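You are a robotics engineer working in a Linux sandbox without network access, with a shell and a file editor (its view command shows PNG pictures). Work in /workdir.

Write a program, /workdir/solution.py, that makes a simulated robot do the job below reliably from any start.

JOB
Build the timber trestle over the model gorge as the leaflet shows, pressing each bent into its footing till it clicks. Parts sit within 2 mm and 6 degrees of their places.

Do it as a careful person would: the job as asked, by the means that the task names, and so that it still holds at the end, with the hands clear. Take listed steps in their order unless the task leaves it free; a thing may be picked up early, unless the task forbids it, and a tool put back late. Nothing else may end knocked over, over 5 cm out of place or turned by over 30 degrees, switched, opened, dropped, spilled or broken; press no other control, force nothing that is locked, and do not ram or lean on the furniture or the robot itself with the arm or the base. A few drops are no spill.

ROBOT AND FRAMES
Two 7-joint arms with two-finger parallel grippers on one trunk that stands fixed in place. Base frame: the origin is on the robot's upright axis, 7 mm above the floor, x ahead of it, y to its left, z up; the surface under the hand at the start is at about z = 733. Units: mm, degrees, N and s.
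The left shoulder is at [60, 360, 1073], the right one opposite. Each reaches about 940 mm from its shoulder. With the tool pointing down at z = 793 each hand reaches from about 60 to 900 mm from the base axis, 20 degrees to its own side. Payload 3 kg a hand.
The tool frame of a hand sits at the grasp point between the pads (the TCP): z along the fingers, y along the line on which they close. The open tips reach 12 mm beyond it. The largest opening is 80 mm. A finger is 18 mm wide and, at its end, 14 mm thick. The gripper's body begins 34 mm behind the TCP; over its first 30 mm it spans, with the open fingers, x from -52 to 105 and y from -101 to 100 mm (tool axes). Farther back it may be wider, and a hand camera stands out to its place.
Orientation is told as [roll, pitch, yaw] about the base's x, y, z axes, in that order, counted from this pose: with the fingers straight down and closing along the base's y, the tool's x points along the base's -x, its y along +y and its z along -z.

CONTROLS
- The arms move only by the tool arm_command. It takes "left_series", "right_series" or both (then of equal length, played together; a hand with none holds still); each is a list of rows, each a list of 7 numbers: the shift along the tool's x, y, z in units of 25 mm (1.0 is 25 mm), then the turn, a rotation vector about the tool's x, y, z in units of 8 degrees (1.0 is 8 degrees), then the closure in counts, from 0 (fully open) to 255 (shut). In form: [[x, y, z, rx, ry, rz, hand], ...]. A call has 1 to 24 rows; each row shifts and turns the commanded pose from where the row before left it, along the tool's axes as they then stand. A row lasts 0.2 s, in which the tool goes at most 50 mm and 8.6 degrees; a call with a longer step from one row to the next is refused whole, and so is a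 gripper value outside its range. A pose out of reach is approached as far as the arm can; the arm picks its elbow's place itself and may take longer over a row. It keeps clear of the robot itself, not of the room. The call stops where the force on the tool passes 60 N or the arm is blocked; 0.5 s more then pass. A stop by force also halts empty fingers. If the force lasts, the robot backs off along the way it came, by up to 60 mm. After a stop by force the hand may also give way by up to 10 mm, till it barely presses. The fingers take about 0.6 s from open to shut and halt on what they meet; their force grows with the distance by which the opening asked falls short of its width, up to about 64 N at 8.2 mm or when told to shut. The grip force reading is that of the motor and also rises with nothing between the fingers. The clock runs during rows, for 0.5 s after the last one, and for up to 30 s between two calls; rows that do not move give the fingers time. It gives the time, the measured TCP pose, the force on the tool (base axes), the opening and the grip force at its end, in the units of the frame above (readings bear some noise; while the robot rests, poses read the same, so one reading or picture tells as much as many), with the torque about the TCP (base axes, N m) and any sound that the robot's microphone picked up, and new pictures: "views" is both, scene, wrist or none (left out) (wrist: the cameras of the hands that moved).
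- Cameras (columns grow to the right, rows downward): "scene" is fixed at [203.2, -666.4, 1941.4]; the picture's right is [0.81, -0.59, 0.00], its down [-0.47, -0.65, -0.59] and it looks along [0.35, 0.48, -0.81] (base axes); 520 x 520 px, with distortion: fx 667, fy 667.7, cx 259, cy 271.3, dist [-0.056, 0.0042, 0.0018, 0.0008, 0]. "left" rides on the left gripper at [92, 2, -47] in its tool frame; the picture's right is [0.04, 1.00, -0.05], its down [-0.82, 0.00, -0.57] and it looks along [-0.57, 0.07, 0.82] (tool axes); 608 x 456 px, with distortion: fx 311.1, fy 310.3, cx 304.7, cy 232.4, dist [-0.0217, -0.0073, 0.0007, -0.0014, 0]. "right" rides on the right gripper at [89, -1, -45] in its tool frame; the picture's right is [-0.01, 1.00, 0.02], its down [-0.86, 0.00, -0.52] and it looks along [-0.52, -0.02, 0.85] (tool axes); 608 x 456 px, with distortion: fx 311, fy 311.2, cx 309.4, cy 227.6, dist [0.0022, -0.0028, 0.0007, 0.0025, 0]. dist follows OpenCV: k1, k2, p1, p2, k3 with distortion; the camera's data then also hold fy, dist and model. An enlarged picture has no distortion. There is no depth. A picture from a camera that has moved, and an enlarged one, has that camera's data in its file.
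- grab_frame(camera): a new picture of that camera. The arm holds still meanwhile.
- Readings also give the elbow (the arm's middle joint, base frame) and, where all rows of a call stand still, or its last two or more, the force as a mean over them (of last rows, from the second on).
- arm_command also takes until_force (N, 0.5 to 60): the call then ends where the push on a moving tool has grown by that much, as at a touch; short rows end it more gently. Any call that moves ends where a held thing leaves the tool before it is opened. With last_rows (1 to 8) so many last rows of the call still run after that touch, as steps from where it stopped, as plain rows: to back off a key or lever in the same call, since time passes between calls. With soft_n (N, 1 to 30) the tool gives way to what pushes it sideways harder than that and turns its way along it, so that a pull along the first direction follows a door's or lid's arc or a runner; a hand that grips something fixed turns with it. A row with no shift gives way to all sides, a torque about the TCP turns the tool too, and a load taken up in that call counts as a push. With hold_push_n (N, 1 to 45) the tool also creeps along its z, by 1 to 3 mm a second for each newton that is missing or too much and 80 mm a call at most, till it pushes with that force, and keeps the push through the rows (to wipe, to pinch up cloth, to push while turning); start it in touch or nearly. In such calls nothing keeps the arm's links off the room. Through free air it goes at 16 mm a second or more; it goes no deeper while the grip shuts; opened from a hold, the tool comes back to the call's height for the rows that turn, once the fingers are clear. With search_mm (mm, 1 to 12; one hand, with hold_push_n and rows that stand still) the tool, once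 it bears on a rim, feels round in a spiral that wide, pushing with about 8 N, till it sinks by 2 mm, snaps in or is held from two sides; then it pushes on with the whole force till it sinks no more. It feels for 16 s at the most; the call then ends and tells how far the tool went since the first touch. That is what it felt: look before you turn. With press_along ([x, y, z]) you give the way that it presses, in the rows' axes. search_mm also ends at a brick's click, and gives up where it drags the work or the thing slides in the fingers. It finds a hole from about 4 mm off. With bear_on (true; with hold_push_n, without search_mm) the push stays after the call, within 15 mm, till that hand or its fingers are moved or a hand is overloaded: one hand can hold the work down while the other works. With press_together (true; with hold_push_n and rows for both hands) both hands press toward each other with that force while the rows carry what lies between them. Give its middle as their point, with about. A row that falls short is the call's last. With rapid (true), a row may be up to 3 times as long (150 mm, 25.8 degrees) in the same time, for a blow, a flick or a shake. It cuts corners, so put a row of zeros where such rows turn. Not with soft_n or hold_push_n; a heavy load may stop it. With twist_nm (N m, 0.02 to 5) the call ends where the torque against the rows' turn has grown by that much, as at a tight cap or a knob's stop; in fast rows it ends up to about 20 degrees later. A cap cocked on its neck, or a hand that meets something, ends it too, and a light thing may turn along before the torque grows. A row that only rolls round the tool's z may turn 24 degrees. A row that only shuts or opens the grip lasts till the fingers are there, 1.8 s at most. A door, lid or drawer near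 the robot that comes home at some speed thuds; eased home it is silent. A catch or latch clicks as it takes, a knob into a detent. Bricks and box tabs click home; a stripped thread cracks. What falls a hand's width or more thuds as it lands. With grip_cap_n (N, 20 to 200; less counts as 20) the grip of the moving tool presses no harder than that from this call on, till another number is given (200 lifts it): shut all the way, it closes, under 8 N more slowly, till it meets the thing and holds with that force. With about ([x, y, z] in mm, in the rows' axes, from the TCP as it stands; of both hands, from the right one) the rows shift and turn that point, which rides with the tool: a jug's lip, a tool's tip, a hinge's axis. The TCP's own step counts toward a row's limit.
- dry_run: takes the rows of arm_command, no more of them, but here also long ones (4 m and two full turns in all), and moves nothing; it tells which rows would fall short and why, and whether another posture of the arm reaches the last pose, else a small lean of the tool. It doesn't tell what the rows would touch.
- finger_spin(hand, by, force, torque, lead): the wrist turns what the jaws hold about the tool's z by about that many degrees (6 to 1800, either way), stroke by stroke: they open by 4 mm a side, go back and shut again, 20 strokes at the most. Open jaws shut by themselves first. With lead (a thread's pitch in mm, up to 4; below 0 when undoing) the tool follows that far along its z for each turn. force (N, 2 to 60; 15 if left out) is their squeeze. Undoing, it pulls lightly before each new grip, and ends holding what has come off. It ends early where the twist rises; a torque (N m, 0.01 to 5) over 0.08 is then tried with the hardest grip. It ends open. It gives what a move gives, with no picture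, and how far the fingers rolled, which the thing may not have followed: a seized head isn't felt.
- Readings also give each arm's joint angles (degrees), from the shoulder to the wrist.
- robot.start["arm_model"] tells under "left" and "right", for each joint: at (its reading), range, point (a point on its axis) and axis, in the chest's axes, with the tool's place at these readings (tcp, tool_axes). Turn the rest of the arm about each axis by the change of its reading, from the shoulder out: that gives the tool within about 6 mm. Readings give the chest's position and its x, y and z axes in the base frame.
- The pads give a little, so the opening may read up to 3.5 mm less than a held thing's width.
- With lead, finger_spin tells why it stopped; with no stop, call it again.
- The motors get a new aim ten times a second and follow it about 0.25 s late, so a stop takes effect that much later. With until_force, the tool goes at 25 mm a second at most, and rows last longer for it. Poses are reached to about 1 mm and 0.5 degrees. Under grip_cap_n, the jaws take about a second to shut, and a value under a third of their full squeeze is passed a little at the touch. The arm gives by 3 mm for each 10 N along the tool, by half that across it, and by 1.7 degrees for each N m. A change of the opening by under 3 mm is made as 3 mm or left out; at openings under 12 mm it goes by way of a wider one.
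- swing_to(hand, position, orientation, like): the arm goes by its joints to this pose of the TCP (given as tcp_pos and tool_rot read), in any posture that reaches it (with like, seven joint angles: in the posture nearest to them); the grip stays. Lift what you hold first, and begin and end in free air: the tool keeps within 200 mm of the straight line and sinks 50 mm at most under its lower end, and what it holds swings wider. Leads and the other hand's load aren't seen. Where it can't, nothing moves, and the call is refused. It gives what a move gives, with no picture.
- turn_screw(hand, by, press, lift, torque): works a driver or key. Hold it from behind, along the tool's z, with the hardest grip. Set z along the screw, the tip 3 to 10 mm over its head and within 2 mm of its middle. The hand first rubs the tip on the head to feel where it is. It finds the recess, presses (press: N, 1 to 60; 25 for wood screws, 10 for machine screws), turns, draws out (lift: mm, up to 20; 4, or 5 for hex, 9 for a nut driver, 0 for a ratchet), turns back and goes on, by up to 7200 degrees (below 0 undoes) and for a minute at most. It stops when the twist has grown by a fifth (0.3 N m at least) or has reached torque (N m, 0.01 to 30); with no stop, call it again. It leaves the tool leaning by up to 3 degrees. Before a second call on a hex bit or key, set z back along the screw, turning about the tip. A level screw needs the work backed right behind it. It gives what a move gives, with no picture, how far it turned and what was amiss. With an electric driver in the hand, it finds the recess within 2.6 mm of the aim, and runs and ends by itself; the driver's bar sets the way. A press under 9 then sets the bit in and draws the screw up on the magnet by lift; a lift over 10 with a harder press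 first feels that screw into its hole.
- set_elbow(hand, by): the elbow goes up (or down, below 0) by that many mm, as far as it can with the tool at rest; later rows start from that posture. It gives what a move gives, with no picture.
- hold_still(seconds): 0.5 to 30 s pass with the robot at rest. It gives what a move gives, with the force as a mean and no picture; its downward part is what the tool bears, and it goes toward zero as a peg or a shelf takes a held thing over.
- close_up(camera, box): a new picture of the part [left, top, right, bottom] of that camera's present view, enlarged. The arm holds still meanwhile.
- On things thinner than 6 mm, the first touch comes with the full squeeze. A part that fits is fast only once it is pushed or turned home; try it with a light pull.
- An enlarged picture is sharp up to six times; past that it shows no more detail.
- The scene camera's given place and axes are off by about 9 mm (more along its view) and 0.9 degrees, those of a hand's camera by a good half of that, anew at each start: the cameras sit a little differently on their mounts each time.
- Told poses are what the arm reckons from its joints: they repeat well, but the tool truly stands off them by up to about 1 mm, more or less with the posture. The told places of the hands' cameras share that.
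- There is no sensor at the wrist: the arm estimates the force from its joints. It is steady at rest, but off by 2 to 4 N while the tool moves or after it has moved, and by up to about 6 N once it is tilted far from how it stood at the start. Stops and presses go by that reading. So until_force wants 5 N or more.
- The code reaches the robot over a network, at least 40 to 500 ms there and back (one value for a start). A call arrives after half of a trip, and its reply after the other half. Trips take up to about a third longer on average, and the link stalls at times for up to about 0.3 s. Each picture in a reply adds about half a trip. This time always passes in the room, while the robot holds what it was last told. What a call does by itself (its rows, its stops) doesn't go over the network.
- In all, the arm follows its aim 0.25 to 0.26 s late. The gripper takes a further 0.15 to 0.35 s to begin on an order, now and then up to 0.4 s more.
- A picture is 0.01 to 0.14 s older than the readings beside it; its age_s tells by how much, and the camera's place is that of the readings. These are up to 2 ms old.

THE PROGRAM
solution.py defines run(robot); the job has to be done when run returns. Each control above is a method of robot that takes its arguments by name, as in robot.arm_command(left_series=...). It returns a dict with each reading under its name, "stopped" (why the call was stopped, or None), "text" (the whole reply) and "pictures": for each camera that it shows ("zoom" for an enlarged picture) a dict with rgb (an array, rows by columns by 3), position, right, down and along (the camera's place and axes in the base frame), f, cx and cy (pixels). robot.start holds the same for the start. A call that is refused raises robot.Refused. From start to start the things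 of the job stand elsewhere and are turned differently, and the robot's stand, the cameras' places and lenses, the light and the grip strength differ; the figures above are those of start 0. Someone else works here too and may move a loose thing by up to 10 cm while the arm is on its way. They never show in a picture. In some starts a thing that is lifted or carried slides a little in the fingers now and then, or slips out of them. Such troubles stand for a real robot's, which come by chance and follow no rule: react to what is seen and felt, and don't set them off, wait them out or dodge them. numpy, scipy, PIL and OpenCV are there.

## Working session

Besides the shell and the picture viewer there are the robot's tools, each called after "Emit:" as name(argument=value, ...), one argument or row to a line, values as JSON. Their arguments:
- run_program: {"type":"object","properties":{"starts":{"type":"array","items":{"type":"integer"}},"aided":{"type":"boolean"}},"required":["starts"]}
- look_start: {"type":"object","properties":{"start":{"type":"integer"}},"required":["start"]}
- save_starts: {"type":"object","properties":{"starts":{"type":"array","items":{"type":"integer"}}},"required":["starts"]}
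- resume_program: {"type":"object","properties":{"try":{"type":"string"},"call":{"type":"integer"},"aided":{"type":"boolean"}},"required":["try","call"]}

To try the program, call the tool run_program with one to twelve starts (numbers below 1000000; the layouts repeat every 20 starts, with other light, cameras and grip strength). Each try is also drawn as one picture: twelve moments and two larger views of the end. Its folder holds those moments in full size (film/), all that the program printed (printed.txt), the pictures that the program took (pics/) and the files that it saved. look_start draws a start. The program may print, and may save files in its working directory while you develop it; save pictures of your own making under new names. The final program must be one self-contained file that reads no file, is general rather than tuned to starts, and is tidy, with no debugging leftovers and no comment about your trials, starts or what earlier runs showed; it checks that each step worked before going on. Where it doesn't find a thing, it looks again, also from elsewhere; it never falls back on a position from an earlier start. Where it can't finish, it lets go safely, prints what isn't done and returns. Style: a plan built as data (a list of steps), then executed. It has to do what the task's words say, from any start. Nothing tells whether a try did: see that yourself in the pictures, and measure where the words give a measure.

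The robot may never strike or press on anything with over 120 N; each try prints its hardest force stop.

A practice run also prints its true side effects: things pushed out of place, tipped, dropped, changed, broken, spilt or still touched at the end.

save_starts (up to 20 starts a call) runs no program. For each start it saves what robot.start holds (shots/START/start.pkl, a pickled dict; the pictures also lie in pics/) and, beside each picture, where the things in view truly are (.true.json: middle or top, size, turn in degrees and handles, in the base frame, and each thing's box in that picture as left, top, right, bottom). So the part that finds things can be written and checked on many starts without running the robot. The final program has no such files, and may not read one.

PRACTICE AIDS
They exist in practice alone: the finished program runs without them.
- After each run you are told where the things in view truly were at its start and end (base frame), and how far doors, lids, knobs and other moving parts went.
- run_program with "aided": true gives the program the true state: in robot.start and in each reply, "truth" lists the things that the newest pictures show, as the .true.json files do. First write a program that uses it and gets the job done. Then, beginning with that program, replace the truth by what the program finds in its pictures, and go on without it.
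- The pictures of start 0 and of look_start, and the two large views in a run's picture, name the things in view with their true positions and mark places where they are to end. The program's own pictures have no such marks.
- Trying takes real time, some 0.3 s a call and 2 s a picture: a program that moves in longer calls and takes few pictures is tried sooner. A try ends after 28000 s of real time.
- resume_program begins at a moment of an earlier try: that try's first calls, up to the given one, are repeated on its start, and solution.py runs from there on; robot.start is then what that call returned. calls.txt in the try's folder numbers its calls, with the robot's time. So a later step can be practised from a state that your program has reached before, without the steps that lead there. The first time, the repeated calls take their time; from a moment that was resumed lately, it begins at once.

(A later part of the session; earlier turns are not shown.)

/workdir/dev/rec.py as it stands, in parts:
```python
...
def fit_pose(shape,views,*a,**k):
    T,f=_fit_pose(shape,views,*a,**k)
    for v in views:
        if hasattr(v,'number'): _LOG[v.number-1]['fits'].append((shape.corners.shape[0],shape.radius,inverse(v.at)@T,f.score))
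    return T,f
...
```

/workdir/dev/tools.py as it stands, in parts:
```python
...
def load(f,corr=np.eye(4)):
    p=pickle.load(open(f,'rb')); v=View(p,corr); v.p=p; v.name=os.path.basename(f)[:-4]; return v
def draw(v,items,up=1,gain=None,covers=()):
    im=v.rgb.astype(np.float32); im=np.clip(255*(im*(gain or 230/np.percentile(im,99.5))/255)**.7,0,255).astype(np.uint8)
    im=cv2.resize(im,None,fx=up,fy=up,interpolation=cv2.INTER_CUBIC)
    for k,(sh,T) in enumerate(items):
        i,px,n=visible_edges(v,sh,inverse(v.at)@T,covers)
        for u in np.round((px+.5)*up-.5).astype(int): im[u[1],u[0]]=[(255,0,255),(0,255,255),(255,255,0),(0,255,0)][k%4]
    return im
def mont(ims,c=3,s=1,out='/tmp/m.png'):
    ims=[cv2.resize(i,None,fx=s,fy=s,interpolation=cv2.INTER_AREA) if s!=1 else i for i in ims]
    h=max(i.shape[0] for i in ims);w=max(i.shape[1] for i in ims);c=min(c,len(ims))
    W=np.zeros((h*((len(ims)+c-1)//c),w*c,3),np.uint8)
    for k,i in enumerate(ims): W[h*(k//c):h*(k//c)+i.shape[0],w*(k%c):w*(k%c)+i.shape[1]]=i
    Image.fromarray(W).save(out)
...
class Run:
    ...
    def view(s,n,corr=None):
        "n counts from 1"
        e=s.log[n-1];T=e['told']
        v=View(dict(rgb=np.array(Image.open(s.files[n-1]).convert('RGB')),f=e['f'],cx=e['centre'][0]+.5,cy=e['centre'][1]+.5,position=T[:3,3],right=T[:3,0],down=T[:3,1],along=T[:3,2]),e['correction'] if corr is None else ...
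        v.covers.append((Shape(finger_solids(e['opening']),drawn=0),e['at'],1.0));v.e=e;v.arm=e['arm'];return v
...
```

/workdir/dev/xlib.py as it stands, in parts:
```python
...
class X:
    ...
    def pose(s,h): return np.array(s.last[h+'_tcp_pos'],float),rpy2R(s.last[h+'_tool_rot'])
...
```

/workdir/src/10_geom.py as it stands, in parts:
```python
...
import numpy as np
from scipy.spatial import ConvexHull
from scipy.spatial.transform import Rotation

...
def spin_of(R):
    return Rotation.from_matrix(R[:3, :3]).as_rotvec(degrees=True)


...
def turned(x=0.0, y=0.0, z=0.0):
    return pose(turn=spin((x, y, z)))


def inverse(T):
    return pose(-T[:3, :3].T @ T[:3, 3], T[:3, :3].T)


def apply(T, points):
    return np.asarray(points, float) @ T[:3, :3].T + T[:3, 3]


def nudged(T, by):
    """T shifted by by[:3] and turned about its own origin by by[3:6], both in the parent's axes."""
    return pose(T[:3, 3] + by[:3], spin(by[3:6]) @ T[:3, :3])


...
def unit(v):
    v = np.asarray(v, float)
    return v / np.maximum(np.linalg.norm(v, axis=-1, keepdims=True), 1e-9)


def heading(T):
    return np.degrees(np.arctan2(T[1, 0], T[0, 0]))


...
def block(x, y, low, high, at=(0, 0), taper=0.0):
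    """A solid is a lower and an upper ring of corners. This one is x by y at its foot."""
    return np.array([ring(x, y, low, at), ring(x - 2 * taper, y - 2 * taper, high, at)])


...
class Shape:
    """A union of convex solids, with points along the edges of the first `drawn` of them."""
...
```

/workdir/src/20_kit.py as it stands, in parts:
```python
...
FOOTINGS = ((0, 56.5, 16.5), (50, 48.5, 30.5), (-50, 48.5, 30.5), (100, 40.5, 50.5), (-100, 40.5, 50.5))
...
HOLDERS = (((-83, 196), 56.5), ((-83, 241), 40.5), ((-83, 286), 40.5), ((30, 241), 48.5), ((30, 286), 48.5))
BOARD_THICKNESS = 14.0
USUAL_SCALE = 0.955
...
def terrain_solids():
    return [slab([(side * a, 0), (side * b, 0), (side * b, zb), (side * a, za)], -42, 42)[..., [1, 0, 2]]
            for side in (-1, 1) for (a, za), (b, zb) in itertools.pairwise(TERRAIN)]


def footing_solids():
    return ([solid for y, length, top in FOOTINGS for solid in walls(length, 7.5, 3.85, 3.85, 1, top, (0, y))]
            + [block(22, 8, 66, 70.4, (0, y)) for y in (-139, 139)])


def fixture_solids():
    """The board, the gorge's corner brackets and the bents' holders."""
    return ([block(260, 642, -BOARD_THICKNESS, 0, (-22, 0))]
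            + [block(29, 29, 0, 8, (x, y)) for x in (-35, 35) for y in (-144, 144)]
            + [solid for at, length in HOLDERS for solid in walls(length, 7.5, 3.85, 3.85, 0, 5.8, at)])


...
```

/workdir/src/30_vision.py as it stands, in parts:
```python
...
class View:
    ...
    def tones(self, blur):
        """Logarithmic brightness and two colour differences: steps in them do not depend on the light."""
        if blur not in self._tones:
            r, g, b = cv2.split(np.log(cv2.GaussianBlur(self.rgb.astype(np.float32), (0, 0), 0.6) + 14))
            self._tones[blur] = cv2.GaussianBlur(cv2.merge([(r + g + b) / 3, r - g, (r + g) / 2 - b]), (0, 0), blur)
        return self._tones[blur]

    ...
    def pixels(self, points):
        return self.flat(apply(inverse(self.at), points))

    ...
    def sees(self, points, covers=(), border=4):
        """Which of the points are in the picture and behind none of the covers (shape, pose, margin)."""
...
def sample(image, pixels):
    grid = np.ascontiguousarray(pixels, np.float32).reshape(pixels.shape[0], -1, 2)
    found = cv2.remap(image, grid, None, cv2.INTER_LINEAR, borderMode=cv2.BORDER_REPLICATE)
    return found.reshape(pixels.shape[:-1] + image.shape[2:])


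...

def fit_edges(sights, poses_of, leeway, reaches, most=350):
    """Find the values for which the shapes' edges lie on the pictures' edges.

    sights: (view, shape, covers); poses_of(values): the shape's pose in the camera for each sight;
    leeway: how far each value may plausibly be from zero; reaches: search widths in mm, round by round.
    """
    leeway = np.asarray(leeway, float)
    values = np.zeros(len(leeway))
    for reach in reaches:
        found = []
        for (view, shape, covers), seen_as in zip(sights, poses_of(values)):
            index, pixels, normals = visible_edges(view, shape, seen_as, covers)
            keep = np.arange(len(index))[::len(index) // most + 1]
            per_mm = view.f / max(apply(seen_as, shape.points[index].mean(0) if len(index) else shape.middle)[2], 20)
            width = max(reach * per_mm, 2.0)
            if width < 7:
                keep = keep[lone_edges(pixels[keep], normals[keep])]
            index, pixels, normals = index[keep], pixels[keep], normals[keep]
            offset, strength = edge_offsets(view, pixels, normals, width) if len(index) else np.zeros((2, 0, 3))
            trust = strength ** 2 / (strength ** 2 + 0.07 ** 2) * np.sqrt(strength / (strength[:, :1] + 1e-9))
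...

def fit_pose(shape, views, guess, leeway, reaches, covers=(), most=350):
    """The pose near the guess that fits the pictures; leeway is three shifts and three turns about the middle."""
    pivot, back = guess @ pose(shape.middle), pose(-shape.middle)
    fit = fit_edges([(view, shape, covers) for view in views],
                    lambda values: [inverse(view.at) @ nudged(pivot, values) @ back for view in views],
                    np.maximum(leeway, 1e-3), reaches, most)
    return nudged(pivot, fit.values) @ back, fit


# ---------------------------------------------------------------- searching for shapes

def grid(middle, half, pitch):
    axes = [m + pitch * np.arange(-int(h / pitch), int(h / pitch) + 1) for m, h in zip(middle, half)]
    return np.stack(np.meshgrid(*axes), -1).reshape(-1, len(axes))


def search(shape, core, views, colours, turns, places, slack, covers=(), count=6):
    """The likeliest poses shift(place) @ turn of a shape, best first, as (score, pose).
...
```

View /tmp/m.png

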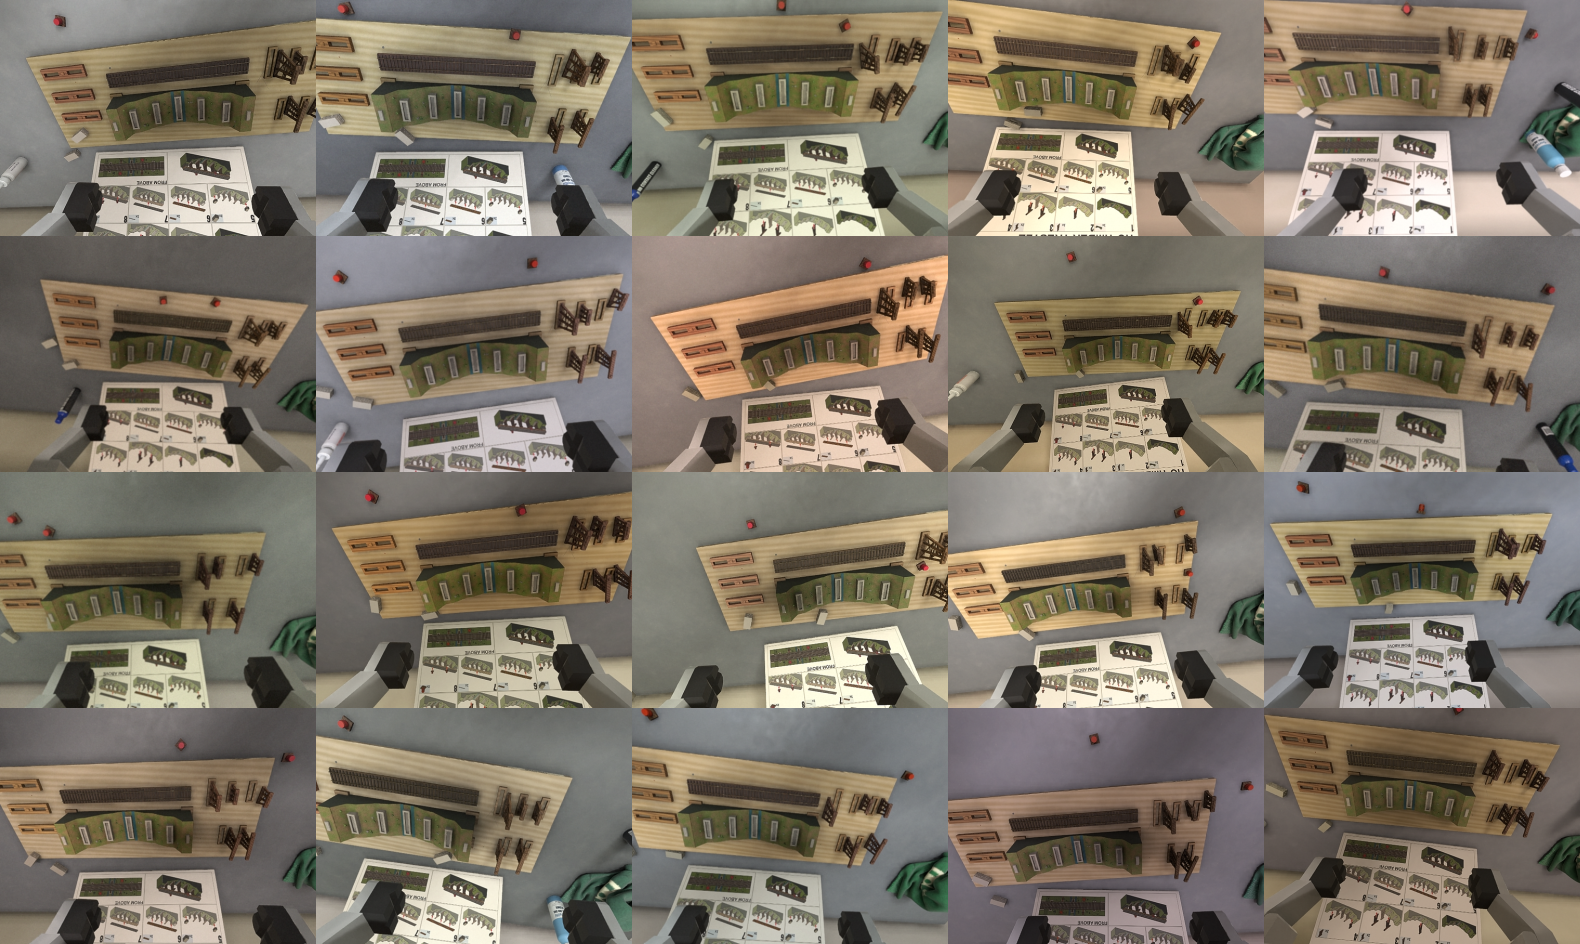

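```bash
cd /workdir && cat >> dev/tools.py <<'E'
def uniq(T):
    d={}
    for t in T: d[(t['name'],tuple(t.get('centre',t.get('top',[]))))]=t
    return [d[k] for k in sorted(d)]
def trueG(r):
    g=[t for t in r.extra if t['name']=='model gorge'][0]
    return pose((*g['centre'][:2],g['foot_top_z'][0]))@turned(z=g['yaw']+90),g['size'][0]/301.3
E
cat > dev/t7.py <<'E'
exec(open('/workdir/dev/tools.py').read());import time
def gorge_shape(s):
    f=footing_solids();return Shape([s*q for q in f+terrain_solids()+[block(l,7.5,1,t-4.5,(0,y)) for y,l,t in FOOTINGS]],len(f),.7)
sh=gorge_shape(USUAL_SCALE);core=USUAL_SCALE*np.array([(x,s*y,z) for x in(-32,32) for s in(-1,1) for y,z in((30,12),(75,29),(118,50),(140,66))])
I=[]
for i in range(40,60):
    r=Run(i);G,s=trueG(r);v=r.view(1);t0=time.time()
    t=v.tones(1.2)-np.median(v.tones(1.2),(0,1));gr=t[...,2]*.5-t[...,1]*1.25
    col=np.clip((gr-.1)/.15,0,1)
    pl=np.concatenate([np.c_[q:=grid((720,0),(170,280),3),np.full(len(q),z)] for z in range(725,785,9)])
    d=cv2.blur(col,(41,41));pl=pl[sample(d,v.pixels(pl+[0,0,25]).reshape(7,-1,2)).ravel()>.2]
    c=search(sh,core,[v],[col],[turned(z=a) for a in np.arange(-15,16,1.5)],pl,2,count=3);t1=time.time()
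    R=[fit_pose(sh,[v],T,[3,3,8,1,1,1.5],(2.5,2,1.5,1,1)) for _,T in c];T,f=max(R,key=lambda r:r[1].score)
    print(i,len(pl),np.array([a for a,_ in c]),np.array([r[1].score for r in R]),T[:3,3]-G[:3,3],round(heading(T)-heading(G),1),f'{s:.3f} {t1-t0:.1f} {time.time()-t1:.1f}')
    I.append(np.dstack([col*255]*3).astype(np.uint8))
mont(I,5,.52)
E
python3 dev/t7.py
```

```text
40 11630 [0.79 0.78 0.74] [0.87 0.79 0.44] [ 9.05 -2.7  -8.96] -0.3 0.929 0.8 0.2
41 20108 [0.81 0.79 0.75] [0.9  0.9  0.34] [-11.87   1.38  17.34] 0.3 0.989 1.2 0.2
42 22609 [0.83 0.8  0.78] [0.87 0.87 0.39] [-5.13  0.62 11.45] -0.7 0.982 1.3 0.2
43 30583 [0.89 0.88 0.85] [0.39 0.84 0.4 ] [-8.68  0.08 10.68] -0.3 0.959 1.8 0.2
44 9760 [0.77 0.73 0.71] [0.81 0.78 0.39] [-5.77  5.94  7.93] -0.4 0.959 0.7 0.2
45 13774 [0.74 0.74 0.71] [0.49 0.51 0.32] [-2.58  2.01  5.39] 1.5 0.976 0.9 0.2
46 15613 [0.8  0.79 0.75] [0.86 0.88 0.33] [ 7.31  0.59 -0.27] 0.5 0.919 1.0 0.2
47 4644 [0.7  0.69 0.67] [0.9  0.45 0.35] [  4.98   0.01 -13.51] 0.4 0.926 0.4 0.2
48 11222 [0.79 0.75 0.75] [0.58 0.37 0.29] [  7.46  -3.47 -13.61] 0.3 0.923 0.7 0.2
49 24916 [0.84 0.83 0.79] [0.7  0.8  0.29] [3.82 4.34 6.22] -0.0 0.962 1.6 0.2
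50 7293 [0.75 0.71 0.7 ] [0.81 0.33 0.77] [-9.83 -0.18 17.71] 0.0 0.982 0.6 0.2
51 25725 [0.87 0.86 0.81] [0.8  0.88 0.88] [-9.78 -7.44  9.64] 0.8 0.976 1.6 0.2
52 10543 [0.77 0.77 0.74] [0.89 0.85 0.44] [ 3.85  6.05 -9.84] 0.5 0.926 0.7 0.2
53 17698 [0.79 0.74 0.73] [0.65 0.23 0.61] [-2.51  1.64  5.54] 0.5 0.959 1.1 0.2
54 26643 [0.88 0.86 0.84] [0.46 0.38 0.33] [ 9.97 -0.9   4.6 ] 0.6 0.929 1.7 0.2
55 14071 [0.79 0.78 0.74] [0.75 0.68 0.37] [-12.32   1.41   8.96] 0.3 0.962 0.9 0.2
56 4515 [0.71 0.67 0.63] [0.84 0.85 0.78] [-8.62  6.5  16.54] 0.3 0.989 0.4 0.2
57 8797 [0.71 0.7  0.7 ] [0.82 0.37 0.36] [1.6  2.14 2.79] -0.0 0.962 0.7 0.2
58 15090 [0.78 0.77 0.72] [0.79 0.45 0.61] [ 14.53  -1.75 -21.74] 0.2 0.919 1.0 0.2
59 18220 [0.83 0.81 0.79] [0.51 0.47 0.29] [  3.64  -1.19 -17.63] 1.8 0.926 1.2 0.2
```

View /tmp/m.png

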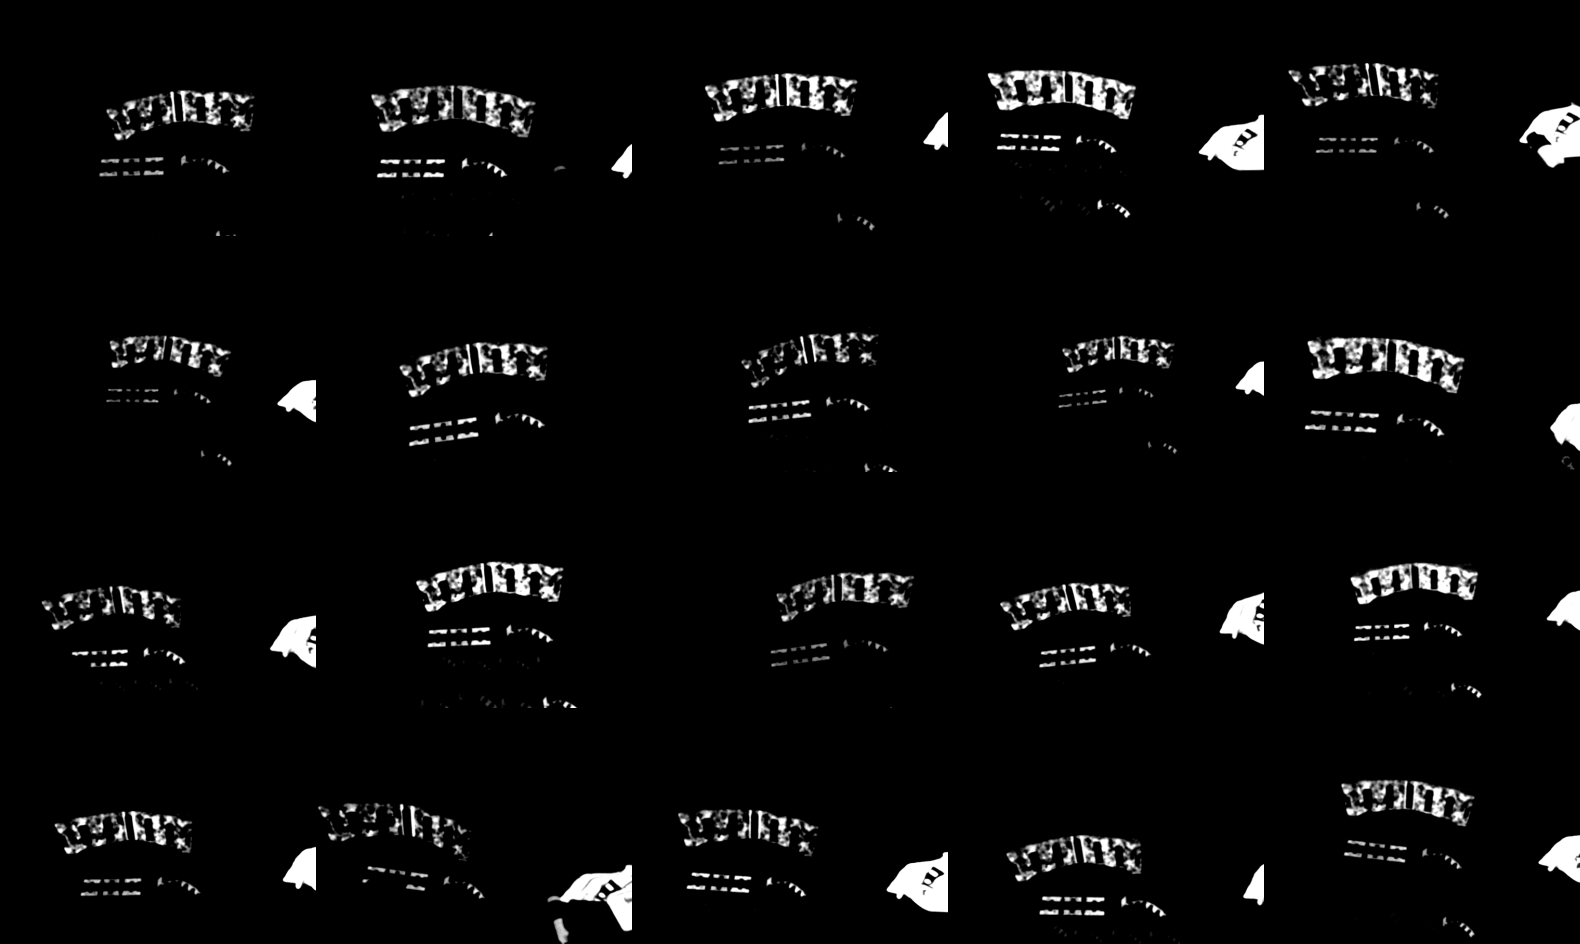

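```bash
cd /workdir && python3 - <<'E'
import re
p='src/30_vision.py';s=open(p).read()
s=s.replace('''def fit_edges(sights, poses_of, leeway, reaches, most=350):''','''def fit_edges(sights, poses_of, leeway, reaches, start=0.0, most=350):''')
s=s.replace("values = np.zeros(len(leeway))\n    for reach","values = start * leeway\n    for reach")
old=s[s.index("def fit_pose("):s.index("# ---------------------------------------------------------------- searching")]
new='''def fit_pose(shape, views, guess, leeway, reaches, covers=(), tries=1):
    """The pose near the guess that fits the pictures; leeway is three shifts and three turns about the middle."""
    pivot, back = guess @ pose(shape.middle), pose(-shape.middle)
    starts = np.random.default_rng(0).normal(size=(tries, 6)) * (np.arange(tries) > 0)[:, None]
    best = None
    for start in starts:
        fit = fit_edges([(view, shape, covers) for view in views],
                        lambda values: [inverse(view.at) @ nudged(pivot, values) @ back for view in views],
                        np.maximum(leeway, 1e-3), reaches, 0.8 * start)
        best = fit if best is None or fit.score > best.score else best
        if best.score > 0.8:
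            break
    return nudged(pivot, best.values) @ back, best


'''
s=s.replace(old,new)
s=s.replace('''    found = []
    among = slice(None, None, len(shape.points) // 160 + 1)
''','''    if not len(places):
        return []
    found = []
    among = slice(None, None, len(shape.points) // 160 + 1)
''')
open(p,'w').write(s)
p='src/20_kit.py';s=open(p).read()
s=s.replace('''def fixture_solids():''','''def gorge_shape(scale):
    """The gorge, with the edges of its footings and end pegs."""
    floors = [block(length, 7.5, 1, top - 4.5, (0, y)) for y, length, top in FOOTINGS]
    drawn = footing_solids()
    return Shape([scale * solid for solid in drawn + terrain_solids() + floors], len(drawn), 0.7)


def fixture_solids():''')
s=s.replace('''BOARD_THICKNESS =''','''GRASS = np.array([(x, side * y, z) for x in (-32, 32) for side in (-1, 1)
                  for y, z in ((30, 12), (75, 29), (118, 50), (140, 66))])
RIMS = np.array([(x, y + side * 5.7, top) for y, _, top in FOOTINGS for side in (-1, 1) for x in (-15, 0, 15)])
BOARD_THICKNESS =''')
open(p,'w').write(s)
p='src/10_geom.py';s=open(p).read()
s=s.replace("from scipy.spatial import ConvexHull\n","from scipy.optimize import least_squares\n")
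open(p,'w').write(s)
E
cat > dev/t8.py <<'E'
exec(open('/workdir/dev/tools.py').read());import time
sh=gorge_shape(USUAL_SCALE)
def green(v):
    t=v.tones(1.2)-v.grey;return np.clip((t[...,2]*.5-t[...,1]*1.25-.04)/.12,0,1)
def spot(v,places,yaws,slack):
    col=green(v);d=cv2.blur(col,(41,41))
    c=search(sh,USUAL_SCALE*GRASS,[v],[col],[turned(z=a) for a in yaws],places,slack,count=2)
    return max([fit_pose(sh,[v],T,[3,3,6,.7,.7,1],(2.5,2,1.5,1,.7,.5),tries=8) for _,T in c],key=lambda r:r[1].score)
def solve(obs,G0):
    def unpack(x): return nudged(G0,np.r_[x[:3],0,0,x[3]]),USUAL_SCALE*(1+x[4]/100),{n:nudged(np.eye(4),x[k:k+6]) for n,k in (('left',5),('right',11))}
    def res(x):
        G,s,C=unpack(x);out=[x[4:]/np.r_[3,[3,3,8,.5,.5,.5]*2]]
        for n,told,seen,piv,w in obs:
            P=inverse(told@C[n])@G
            out.append(w*np.r_[(apply(seen,piv*USUAL_SCALE)*s/USUAL_SCALE-apply(P,piv*s))/(.35,.35,.7),spin_of(seen[:3,:3]@P[:3,:3].T)/(.25,.25,.08)])
        return np.concatenate(out)
    r=least_squares(res,np.zeros(17),loss='soft_l1',f_scale=2)
    return (*unpack(r.x),r.fun[13:].reshape(-1,6),r.x)
OUT={}
for i in map(int,sys.argv[1:]):
    r=Run(i);Gt,st=trueG(r);v=r.view(1);t0=time.time();v.grey=np.median(v.tones(1.2),(0,1));grey={'left':v.grey,'right':v.grey}
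    pl=grid((720,0,755),(170,280,30),3);pl=pl[pl[:,2]%9==755%9]
    px=v.pixels(pl+[0,0,25]).round().astype(int).clip(0,v.size-1);pl=pl[cv2.blur(green(v),(41,41))[px[:,1],px[:,0]]>.35]
    T,f=spot(v,pl,np.arange(-15,16,1.5),2);sc=[f.score]
    G=pose(T[:3,3])@turned(z=heading(T));obs=[('left',v.told,inverse(v.at)@T,np.array([0,0,35]),.4)];G,s,C,_,_=solve(obs,G);rim=[];dev=[]
    for n in (2,3,4,5,6,10,11,12,13,14):
        a=r.log[n-1]['arm'];v=r.view(n,C[a]);v.grey=grey[a]
        e=v.at[:3,3];mid=e+(G[:3,3]-e)*USUAL_SCALE/s
        pl=np.concatenate([grid(mid+k*unit(mid-e),(12,12,0),1.5) for k in range(-18,19,6)])
        T,f=spot(v,pl,heading(G)+np.arange(-2,2.1,1),1);sc.append(f.score);dev.append(np.linalg.norm(T[:3,3]-mid))
        obs.append((a,v.told,inverse(v.at)@T,np.array([0,25 if a=='left' else -25,35]),1));G,s,C,R,x=solve(obs,G)
        P=apply(T,RIMS*USUAL_SCALE);rim.append(np.median(sample(v.tones(.7),v.pixels(P[v.sees(P)])),0))
    print(i,np.array(sc),G[:3,3]-Gt[:3,3],f'{heading(G)-heading(Gt):.1f} s{(s-st)*301:.1f} t{time.time()-t0:.0f}','rms',np.sqrt((R[1:]**2).mean(0)),'dev',np.array(dev).round().astype(int))
    print('   ',x[5:],'rim',np.array(rim)[:,0],np.array(rim)[[0,5],1:].ravel(),grey['left'])
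    OUT[i]=dict(G=G,s=s,C=C,grey=dict(left=np.mean(rim[:5],0),right=np.mean(rim[5:],0)));pickle.dump(OUT[i],open(f'dev/cal{i}.pkl','wb'))
E
(OMP_NUM_THREADS=1 python3 dev/t8.py $(seq 40 49) > /tmp/a.txt 2>&1 & OMP_NUM_THREADS=1 python3 dev/t8.py $(seq 50 59) > /tmp/b.txt 2>&1; wait); cat /tmp/a.txt /tmp/b.txt
```

```text
40 [0.83 0.89 0.94 0.88 0.94 0.93 0.91 0.93 0.84 0.9  0.91] [-0.68  0.57 -0.01] -0.5 s-1.1 t5 rms [0.33 0.3  0.38 0.26 0.24 0.45] dev [ 4  3  2  1  0 10  1  1  1  1]
    [-1.13 -4.04 -0.63  0.01  0.52  0.39 -0.08 -3.47 -3.08  0.1  -0.36  0.05] rim [4.84 5.01 5.18 5.07 4.78 5.03 5.21 5.25 5.27 5.06] [0.08 0.15 0.05 0.12] [4.9  0.04 0.08]
41 [0.9  0.89 0.92 0.85 0.92 0.92 0.93 0.93 0.88 0.95 0.91] [-0.18 -0.09 -0.4 ] 0.3 s0.8 t6 rms [0.17 0.32 0.18 0.24 0.26 0.28] dev [ 6  3  0  1  0 11  1  0  0  0]
    [ 1.    2.46  5.33  0.18 -0.15 -0.17  4.38  0.74 10.22  0.19  0.3   0.13] rim [4.94 5.1  5.21 5.11 4.95 4.93 4.97 5.12 5.1  5.  ] [0.02 0.09 0.01 0.1 ] [4.86 0.01 0.06]
42 [0.88 0.88 0.91 0.75 0.89 0.92 0.89 0.89 0.75 0.89 0.93] [ 0.59  0.18 -0.48] -0.5 s-0.6 t7 rms [0.24 0.35 0.29 0.41 0.41 0.55] dev [ 5  0  1  0  1 10  1  0  1  0]
    [-0.62  1.1   1.42  0.15  0.08 -0.24  6.93  5.55 -2.89 -0.19  0.09  0.08] rim [5.06 5.09 5.14 5.33 5.05 5.14 5.26 5.16 5.19 5.15] [0.05 0.23 0.03 0.17] [4.92 0.02 0.19]
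43 [0.84 0.88 0.94 0.86 0.9  0.89 0.87 0.9  0.67 0.9  0.94] [ 0.26 -0.03 -0.32] -0.5 s2.4 t7 rms [0.47 0.44 1.74 0.78 0.37 0.51] dev [2 4 1 1 0 8 1 4 1 1]
    [-1.28  2.48  8.85  0.05  0.25  0.18 -4.84 -1.04 -0.84  0.6  -0.05 -0.54] rim [4.85 5.   5.29 5.16 5.   5.18 5.19 5.24 5.29 5.09] [0.12 0.29 0.09 0.23] [4.94 0.09 0.2 ]
44 [0.79 0.86 0.91 0.67 0.86 0.87 0.89 0.89 0.73 0.9  0.9 ] [ 0.23 -0.31 -0.4 ] -0.3 s0.6 t8 rms [0.31 0.42 0.46 0.43 0.47 0.5 ] dev [2 4 2 0 0 7 1 1 0 0]
    [-3.42 -1.13  7.1  -0.21 -0.24 -0.3  -2.57 -3.89 -4.75 -0.25 -0.34  0.64] rim [4.63 5.04 5.3  5.26 5.01 5.21 5.21 5.36 5.32 5.21] [0.13 0.16 0.1  0.12] [4.95 0.07 0.1 ]
45 [0.53 0.83 0.85 0.54 0.77 0.88 0.91 0.92 0.86 0.91 0.93] [-0.36 -0.16 -1.43] -0.4 s3.1 t7 rms [0.65 1.68 1.1  0.24 0.22 0.47] dev [4 1 4 2 2 5 2 1 0 1]
    [ 1.49 -0.4  -4.31  0.09 -0.69  0.82 -1.    2.33 -3.26 -0.41 -0.1  -0.26] rim [4.7  4.9  3.84 4.93 4.83 4.78 4.85 4.94 4.87 4.71] [0.1  0.22 0.08 0.21] [4.63 0.06 0.14]
46 [0.87 0.88 0.9  0.71 0.87 0.91 0.92 0.88 0.87 0.94 0.93] [ 0.04  0.04 -0.36] 0.0 s-0.3 t6 rms [0.38 0.25 0.44 0.17 0.34 0.42] dev [ 5  3  0  1  1 12  1  1  0  1]
    [-2.29  0.44 11.92  0.64  0.17  0.22 -1.48 -3.17 -6.9   0.16 -0.33 -0.04] rim [4.98 5.06 5.17 5.1  4.96 5.14 5.27 5.29 5.27 5.1 ] [0.07 0.1  0.07 0.09] [4.95 0.03 0.02]
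47 [0.9  0.88 0.92 0.86 0.91 0.91 0.9  0.94 0.88 0.95 0.92] [-0.47  0.13 -0.51] 0.3 s1.4 t4 rms [0.38 0.48 0.14 0.17 0.17 0.49] dev [4 1 1 0 0 9 0 1 1 0]
    [ 0.55  1.89 -2.68 -0.05  0.14  0.   -2.68 -5.84 -3.98  0.32 -0.12  0.53] rim [4.87 5.13 5.38 5.24 5.   5.16 5.16 5.23 5.18 5.05] [0.19 0.26 0.12 0.18] [4.97 0.12 0.18]
48 [0.63 0.91 0.92 0.88 0.91 0.94 0.91 0.89 0.86 0.96 0.93] [-0.11 -0.65  0.03] -0.4 s0.9 t5 rms [0.28 0.4  0.32 0.27 0.24 0.46] dev [6 1 1 1 0 3 0 0 0 0]
    [ 2.2  -0.82 -0.04 -0.23  0.16  0.25  0.15 -0.74 -0.22 -0.66  0.46 -0.42] rim [4.71 4.93 5.13 5.07 5.01 5.05 5.04 5.09 5.13 5.  ] [0.13 0.3  0.12 0.26] [4.83 0.05 0.18]
49 [0.8  0.88 0.86 0.66 0.86 0.82 0.88 0.92 0.63 0.9  0.91] [-0.4  0.  -1.3] 0.4 s3.3 t8 rms [0.49 0.29 1.1  0.4  0.4  0.31] dev [2 4 4 1 1 9 1 2 1 1]
    [-2.1  -4.67 -2.02  0.5  -0.15 -0.4   0.9   3.77 -8.95 -0.15 -0.03  0.14] rim [4.98 5.01 5.13 5.12 4.95 5.09 5.08 5.13 5.1  5.  ] [0.07 0.18 0.04 0.16] [4.81 0.05 0.11]
50 [0.82 0.88 0.88 0.72 0.89 0.85 0.92 0.94 0.85 0.94 0.92] [ 0.47  0.   -1.26] 0.2 s5.6 t6 rms [0.26 0.3  0.77 0.32 0.37 0.46] dev [ 9  1  2  1  1 10  0  0  0  0]
    [-0.18 -1.32  0.49  0.24  0.56 -0.56 -4.7  -4.17  7.6   0.02  0.02  0.25] rim [4.95 5.15 5.13 5.15 5.12 5.09 5.17 5.17 5.24 5.05] [0.06 0.22 0.04 0.18] [ 4.79 -0.01  0.12]
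51 [0.88 0.9  0.93 0.88 0.93 0.92 0.91 0.9  0.9  0.93 0.92] [-0.01 -0.29 -0.36] 0.5 s-0.5 t6 rms [0.34 0.43 0.22 0.21 0.16 0.38] dev [4 3 1 1 0 6 1 0 1 0]
    [ 2.86  1.56  4.44 -0.21  0.5   0.73 -1.55 -1.28  6.08 -0.62 -0.19 -0.17] rim [4.85 4.86 5.27 5.06 4.75 5.   5.1  5.06 5.05 5.  ] [0.11 0.27 0.08 0.23] [4.74 0.04 0.16]
52 [0.87 0.9  0.95 0.88 0.9  0.92 0.81 0.82 0.52 0.81 0.75] [-0.03 -1.14 -0.17] 0.2 s1.6 t8 rms [0.34 0.73 0.5  0.48 0.62 0.66] dev [5 1 1 1 0 4 1 1 0 1]
    [ 0.23  1.03 -0.59 -0.17 -0.6  -0.23 -4.57 -0.13  1.72 -0.13  0.3   0.42] rim [5.   5.02 5.11 5.11 5.08 4.66 4.81 4.85 4.87 4.69] [0.04 0.19 0.03 0.17] [4.94 0.   0.09]
53 [0.69 0.92 0.91 0.89 0.93 0.94 0.92 0.94 0.84 0.93 0.92] [ 0.23  0.23 -1.45] 0.1 s2.4 t6 rms [0.5  0.34 0.62 0.23 0.24 0.57] dev [1 2 1 0 0 9 0 1 1 1]
    [-2.    0.14 -0.89  0.04  0.14 -0.35  0.02 -2.96  7.09  0.04  0.09  0.32] rim [5.22 5.14 5.34 5.25 5.06 5.07 5.17 5.17 5.17 5.03] [0.09 0.19 0.09 0.19] [5.   0.03 0.08]
54 [0.42 0.9  0.92 0.8  0.89 0.91 0.89 0.94 0.84 0.92 0.94] [ 0.13 -0.01 -0.6 ] 0.0 s3.5 t7 rms [0.28 0.27 0.34 0.25 0.3  0.42] dev [ 7  7  7  1  0 11  0  1  0  0]
    [ 5.73 -6.15 -2.17  0.15 -0.65  0.06 -6.64  0.97 -3.5  -0.25  0.17  0.19] rim [4.59 4.81 4.99 4.97 4.84 5.01 5.16 5.11 5.16 4.93] [ 0.04  0.14 -0.    0.06] [4.96 0.01 0.03]
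55 [0.77 0.91 0.9  0.88 0.91 0.91 0.9  0.92 0.87 0.95 0.92] [-0.65  0.58 -1.34] 0.2 s2.8 t6 rms [0.27 0.39 0.2  0.17 0.26 0.3 ] dev [4 5 1 1 0 2 1 0 0 0]
    [-1.88  3.81  7.53 -0.18  0.4  -0.11  0.19 -1.99  1.79  0.11  0.07  0.18] rim [4.94 5.   5.12 5.02 4.87 4.89 5.08 5.11 5.03 4.97] [0.11 0.18 0.12 0.2 ] [4.73 0.05 0.1 ]
56 [0.86 0.9  0.94 0.84 0.9  0.91 0.91 0.91 0.76 0.91 0.94] [ 0.01  0.2  -0.41] 0.2 s1.0 t6 rms [0.21 0.21 0.34 0.35 0.42 0.43] dev [ 7  2  0  0  0 10  0  0  1  0]
    [-2.61  0.14  3.27  0.15  0.31  0.28 -3.26  4.69 -5.73 -0.56 -0.35  0.08] rim [4.77 5.05 5.26 5.17 5.23 4.97 5.05 5.17 5.07 4.98] [0.06 0.15 0.09 0.18] [4.85 0.   0.07]
57 [0.81 0.89 0.92 0.86 0.92 0.91 0.81 0.73 0.52 0.72 0.84] [-0.14  0.71  0.1 ] -0.5 s3.1 t9 rms [0.61 2.15 0.27 0.69 0.3  0.36] dev [ 3  2  2  0  0 11  1  3  0  1]
    [  0.64  -1.92  -4.89  -0.01  -0.2    0.14  -0.59   2.68 -11.36  -0.3   -0.17  -0.05] rim [4.87 4.96 5.1  5.02 4.92 5.18 5.17 4.76 5.22 5.23] [0.03 0.12 0.   0.09] [ 4.89 -0.01  0.06]
58 [0.75 0.91 0.92 0.91 0.9  0.91 0.91 0.91 0.85 0.94 0.94] [ 0.95 -0.05 -0.88] -0.0 s4.6 t6 rms [0.44 0.25 0.29 0.17 0.21 0.32] dev [ 5  4  2  0  0 12  1  1  0  0]
    [ -1.38  -0.08 -13.3    0.1    0.1    0.04  -1.03   4.47 -11.34  -0.25  -0.21  -0.28] rim [4.89 4.97 5.05 4.93 4.71 5.02 5.14 5.06 5.12 4.98] [0.12 0.1  0.09 0.07] [ 4.77  0.07 -0.02]
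59 [0.58 0.91 0.94 0.87 0.91 0.94 0.89 0.93 0.81 0.92 0.92] [ 0.55 -0.21 -1.4 ] 0.7 s3.1 t7 rms [0.77 0.63 0.5  0.37 0.37 0.68] dev [6 2 5 1 0 9 1 2 1 1]
    [-1.34  5.54 -5.87  0.06  0.31  0.13  3.63  4.98  4.37  0.19  0.35  0.12] rim [4.63 5.05 5.17 4.97 4.98 4.98 5.14 5.21 5.25 5.04] [0.13 0.26 0.15 0.27] [4.65 0.1  0.19]
```

```bash
cd /workdir && python3 - <<'E'
exec(open('/workdir/dev/tools.py').read())
for i in range(40,60):
    r=Run(i);s=pickle.load(open(f'dev/cal{i}.pkl','rb'))['s'];d={t['name']:np.array(t['size'])/s for t in r.extra}
    print(i,f'{s:.3f}',*[d[k].round(1) for k in ('model gorge','bridge track','stringer span','tall trestle bent','medium trestle bent','trestle board')])
E
```

```text
40 0.926 [302.5  84.3  70.2] [301.5  33.5   8.6] [99.4 25.9 11.9] [ 7.6 56.2 75.6] [ 7.6 76.7 61.6] [646.1 262.6  22.7]
41 0.992 [300.5  83.7  69.6] [299.5  33.3   8.1] [98.8 26.2 12.1] [ 8.1 56.5 74.6] [ 8.1 75.6 60.5] [640.3 260.2  22.2]
42 0.981 [301.9  84.6  70.4] [300.9  33.7   8.2] [98.9 26.5 12.2] [ 8.2 56.1 75.5] [ 8.2 76.5 61.2] [644.5 262.1  22.4]
43 0.967 [298.8  83.8  70.3] [297.8  33.1   8.3] [98.2 25.9 11.4] [ 8.3 55.8 74.5] [ 8.3 75.5 61. ] [638.  259.5  21.7]
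44 0.961 [300.7  84.3  69.7] [299.7  33.3   8.3] [98.9 26.  11.4] [ 8.3 56.2 74.9] [ 8.3 76.  61.4] [641.  260.1  21.9]
45 0.986 [298.2  83.2  70. ] [297.2  32.5   8.1] [98.4 25.4 12.2] [ 8.1 55.8 74. ] [ 8.1 75.1 60.9] [636.  258.6  22.3]
46 0.918 [301.6  84.9  70.8] [300.5  33.8   8.7] [99.1 26.1 12. ] [ 7.6 56.6 75.1] [ 7.6 76.2 61. ] [644.6 261.3  21.8]
47 0.930 [299.8  83.8  69.9] [298.8  33.3   8.6] [98.9 25.8 11.8] [ 7.5 55.9 75.2] [ 7.5 76.3 61.3] [640.5 260.1  21.5]
48 0.926 [300.3  84.3  70.2] [299.3  33.5   8.6] [98.3 25.9 11.9] [ 7.6 56.2 74.5] [ 7.6 75.6 60.5] [639.6 260.4  21.6]
49 0.974 [297.9  83.2  69.8] [295.8  32.9   8.2] [97.6 25.7 11.3] [ 8.2 55.5 74. ] [ 8.2 75.  60.6] [634.8 257.8  21.6]
50 1.001 [295.7  82.9  68.9] [294.7  33.    8. ] [96.9 26.  12. ] [ 8.  54.9 73.9] [ 8.  74.9 59.9] [631.3 256.7  22. ]
51 0.974 [301.8  84.2  70.8] [300.8  32.8   8.2] [99.6 25.7 12.3] [ 8.2 56.5 74.9] [ 8.2 76.  61.6] [643.6 261.8  22.6]
52 0.931 [299.5  83.7  69.8] [298.5  33.3   8.6] [98.8 25.8 11.8] [ 7.5 55.8 75.2] [ 7.5 76.2 61.2] [639.9 259.8  21.5]
53 0.967 [298.8  83.8  69.3] [296.8  33.1   8.3] [98.2 25.9 11.4] [ 8.3 55.8 74.4] [ 8.3 75.5 61. ] [636.9 258.5  21.7]
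54 0.941 [297.6  82.9  69.1] [296.5  32.9   8.5] [97.8 25.5 11.7] [ 7.4 55.3 74.4] [ 7.4 75.5 60.6] [634.5 258.3  22.3]
55 0.972 [298.5  83.4  70. ] [297.4  32.9   8.2] [97.8 25.7 11.3] [ 8.2 55.6 74.1] [ 8.2 76.2 60.7] [637.  258.3  21.6]
56 0.992 [300.3  83.6  69.5] [298.3  33.3   8.1] [98.8 26.2 12.1] [ 8.1 56.4 74.6] [ 8.1 75.6 60.5] [639.9 260.   22.2]
57 0.973 [298.1  83.3  69.9] [297.1  32.9   8.2] [97.6 25.7 11.3] [ 8.2 55.5 74. ] [ 8.2 75.  60.6] [636.3 258.   21.6]
58 0.935 [296.4  83.5  69.6] [295.3  33.2   8.6] [97.4 25.7 11.8] [ 7.5 55.6 73.8] [ 7.5 74.9 59.9] [633.5 256.8  21.4]
59 0.936 [298.   83.3  69.4] [296.9  33.1   8.5] [98.3 25.6 11.7] [ 7.5 55.5 74.8] [ 7.5 75.8 60.9] [635.4 258.4  21.4]
```

```bash
cd /workdir && sed -i 's/for n in (2,3,4,5,6,10,11,12,13,14):/for n in (2,3,5,6,7,10,11,13,14,15):/' dev/t8.py && (OMP_NUM_THREADS=1 python3 dev/t8.py $(seq 40 49) > /tmp/a.txt 2>&1 & OMP_NUM_THREADS=1 python3 dev/t8.py $(seq 50 59) > /tmp/b.txt 2>&1; wait); cat /tmp/a.txt /tmp/b.txt | grep -v rim; python3 - <<'E'
exec(open('/workdir/dev/tools.py').read())
I=[]
for i,n in ((45,4),(57,12),(52,12),(54,1)):
    r=Run(i);c=pickle.load(open(f'dev/cal{i}.pkl','rb'));v=r.view(n,c['C'][r.log[n-1]['arm']]);I.append(draw(v,[(gorge_shape(c['s']),c['G'])]))
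mont(I,2)
E
```

```text
40 [0.83 0.89 0.94 0.94 0.94 0.9  0.91 0.93 0.9  0.91 0.92] [-0.76  0.72 -0.65] -0.5 s1.0 t5 rms [0.24 0.4  0.87 0.22 0.71 0.42] dev [4 3 2 0 1 8 1 1 1 2]
41 [0.9  0.89 0.92 0.92 0.92 0.88 0.93 0.93 0.95 0.9  0.85] [-0.14 -0.17 -0.45] 0.3 s1.1 t5 rms [0.19 0.31 0.23 0.26 0.3  0.62] dev [ 6  3  1  1  0 11  1  0  0  0]
42 [0.88 0.88 0.91 0.89 0.92 0.85 0.9  0.89 0.89 0.92 0.88] [ 0.65  0.2  -0.72] -0.5 s1.3 t5 rms [0.29 0.41 0.35 0.3  0.41 0.49] dev [ 5  0  1  0  1 10  1  0  1  0]
43 [0.84 0.88 0.94 0.9  0.89 0.86 0.87 0.9  0.9  0.94 0.82] [ 0.17 -0.08 -0.25] -0.5 s2.0 t6 rms [0.31 0.4  0.33 0.34 0.45 1.06] dev [2 4 1 1 1 7 1 1 0 1]
44 [0.79 0.86 0.91 0.85 0.87 0.81 0.89 0.89 0.91 0.9  0.81] [ 0.11 -0.05 -0.37] -0.2 s1.0 t6 rms [0.79 0.48 1.11 0.41 0.8  0.4 ] dev [2 4 1 0 2 9 1 0 1 2]
45 [0.53 0.83 0.85 0.78 0.88 0.75 0.9  0.92 0.92 0.93 0.87] [-0.72 -0.51 -0.91] -0.1 s0.8 t8 rms [0.34 0.33 0.32 0.23 0.55 1.86] dev [4 1 0 0 1 4 1 0 0 0]
46 [0.87 0.88 0.9  0.87 0.91 0.89 0.92 0.88 0.94 0.93 0.89] [-0.03  0.06 -0.62] 0.1 s1.1 t5 rms [0.37 0.43 0.76 0.29 0.65 0.38] dev [ 5  3  1  1  1 12  1  1  1  1]
47 [0.9  0.88 0.92 0.92 0.92 0.88 0.9  0.94 0.95 0.92 0.89] [-0.36  0.19 -0.67] 0.5 s1.8 t4 rms [0.24 0.51 0.49 0.18 0.39 0.52] dev [4 1 1 0 1 9 0 0 1 1]
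48 [0.63 0.91 0.92 0.91 0.94 0.64 0.91 0.89 0.96 0.93 0.87] [-0.04 -0.52 -0.43] -0.4 s1.5 t6 rms [0.3  0.66 1.93 0.35 0.66 2.33] dev [6 1 1 0 5 4 0 0 1 2]
49 [0.8  0.88 0.86 0.86 0.82 0.8  0.88 0.92 0.91 0.91 0.89] [-0.74  0.   -0.54] 0.4 s0.3 t7 rms [0.4  0.4  0.53 0.42 0.5  0.44] dev [2 4 3 1 1 9 0 0 0 1]
50 [0.82 0.88 0.88 0.89 0.86 0.81 0.92 0.95 0.94 0.92 0.9 ] [ 0.52  0.06 -0.43] 0.3 s2.3 t5 rms [0.7  0.48 0.61 0.34 0.58 0.53] dev [ 9  1  1  0  1 11  0  0  1  1]
51 [0.88 0.9  0.93 0.93 0.92 0.85 0.91 0.91 0.93 0.92 0.87] [ 0.02 -0.13 -0.51] 0.5 s0.8 t6 rms [0.22 0.49 0.52 0.17 0.43 0.37] dev [4 3 0 1 1 6 1 1 0 1]
52 [0.87 0.9  0.95 0.9  0.92 0.88 0.81 0.81 0.81 0.75 0.76] [-0.14 -0.88 -0.14] 0.2 s2.0 t7 rms [0.38 0.81 0.42 0.42 0.4  0.63] dev [5 1 1 0 0 3 1 0 1 1]
53 [0.69 0.92 0.91 0.93 0.94 0.86 0.92 0.94 0.93 0.91 0.86] [ 0.22  0.28 -0.99] 0.3 s1.4 t6 rms [0.63 0.39 0.56 0.23 0.63 0.77] dev [1 2 1 0 1 7 1 1 1 1]
54 [0.42 0.9  0.92 0.91 0.9  0.87 0.89 0.94 0.92 0.94 0.74] [ 0.3   0.   -0.28] 0.1 s1.1 t7 rms [0.3  0.43 1.01 0.2  0.59 1.05] dev [7 7 5 1 3 7 0 1 0 3]
55 [0.77 0.91 0.9  0.91 0.91 0.86 0.91 0.92 0.95 0.92 0.87] [-0.58  0.56 -1.25] 0.2 s2.0 t5 rms [0.31 0.38 0.27 0.26 0.42 0.4 ] dev [4 5 1 0 1 3 0 0 0 1]
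56 [0.86 0.9  0.94 0.9  0.91 0.88 0.91 0.91 0.91 0.94 0.85] [ 0.01  0.22 -0.43] 0.2 s0.8 t5 rms [0.33 0.25 0.36 0.26 0.42 0.45] dev [ 7  2  0  0  0 10  0  0  0  1]
57 [0.81 0.89 0.92 0.92 0.91 0.88 0.81 0.74 0.71 0.86 0.71] [-0.04  0.51  0.5 ] -0.2 s1.4 t9 rms [0.64 0.58 0.53 0.52 0.3  1.35] dev [ 3  2  1  0  1 10  1  0  1  2]
58 [0.75 0.91 0.92 0.9  0.91 0.89 0.91 0.91 0.94 0.94 0.9 ] [ 1.02  0.05 -0.2 ] 0.1 s2.2 t6 rms [0.56 0.49 0.39 0.22 0.3  0.32] dev [ 5  4  2  0  0 11  1  0  0  1]
59 [0.58 0.91 0.94 0.91 0.93 0.84 0.89 0.92 0.92 0.91 0.84] [ 0.41 -0.2  -0.86] 0.5 s1.8 t6 rms [0.79 0.38 0.36 0.3  0.48 1.05] dev [6 2 5 0 1 8 1 1 1 1]
```

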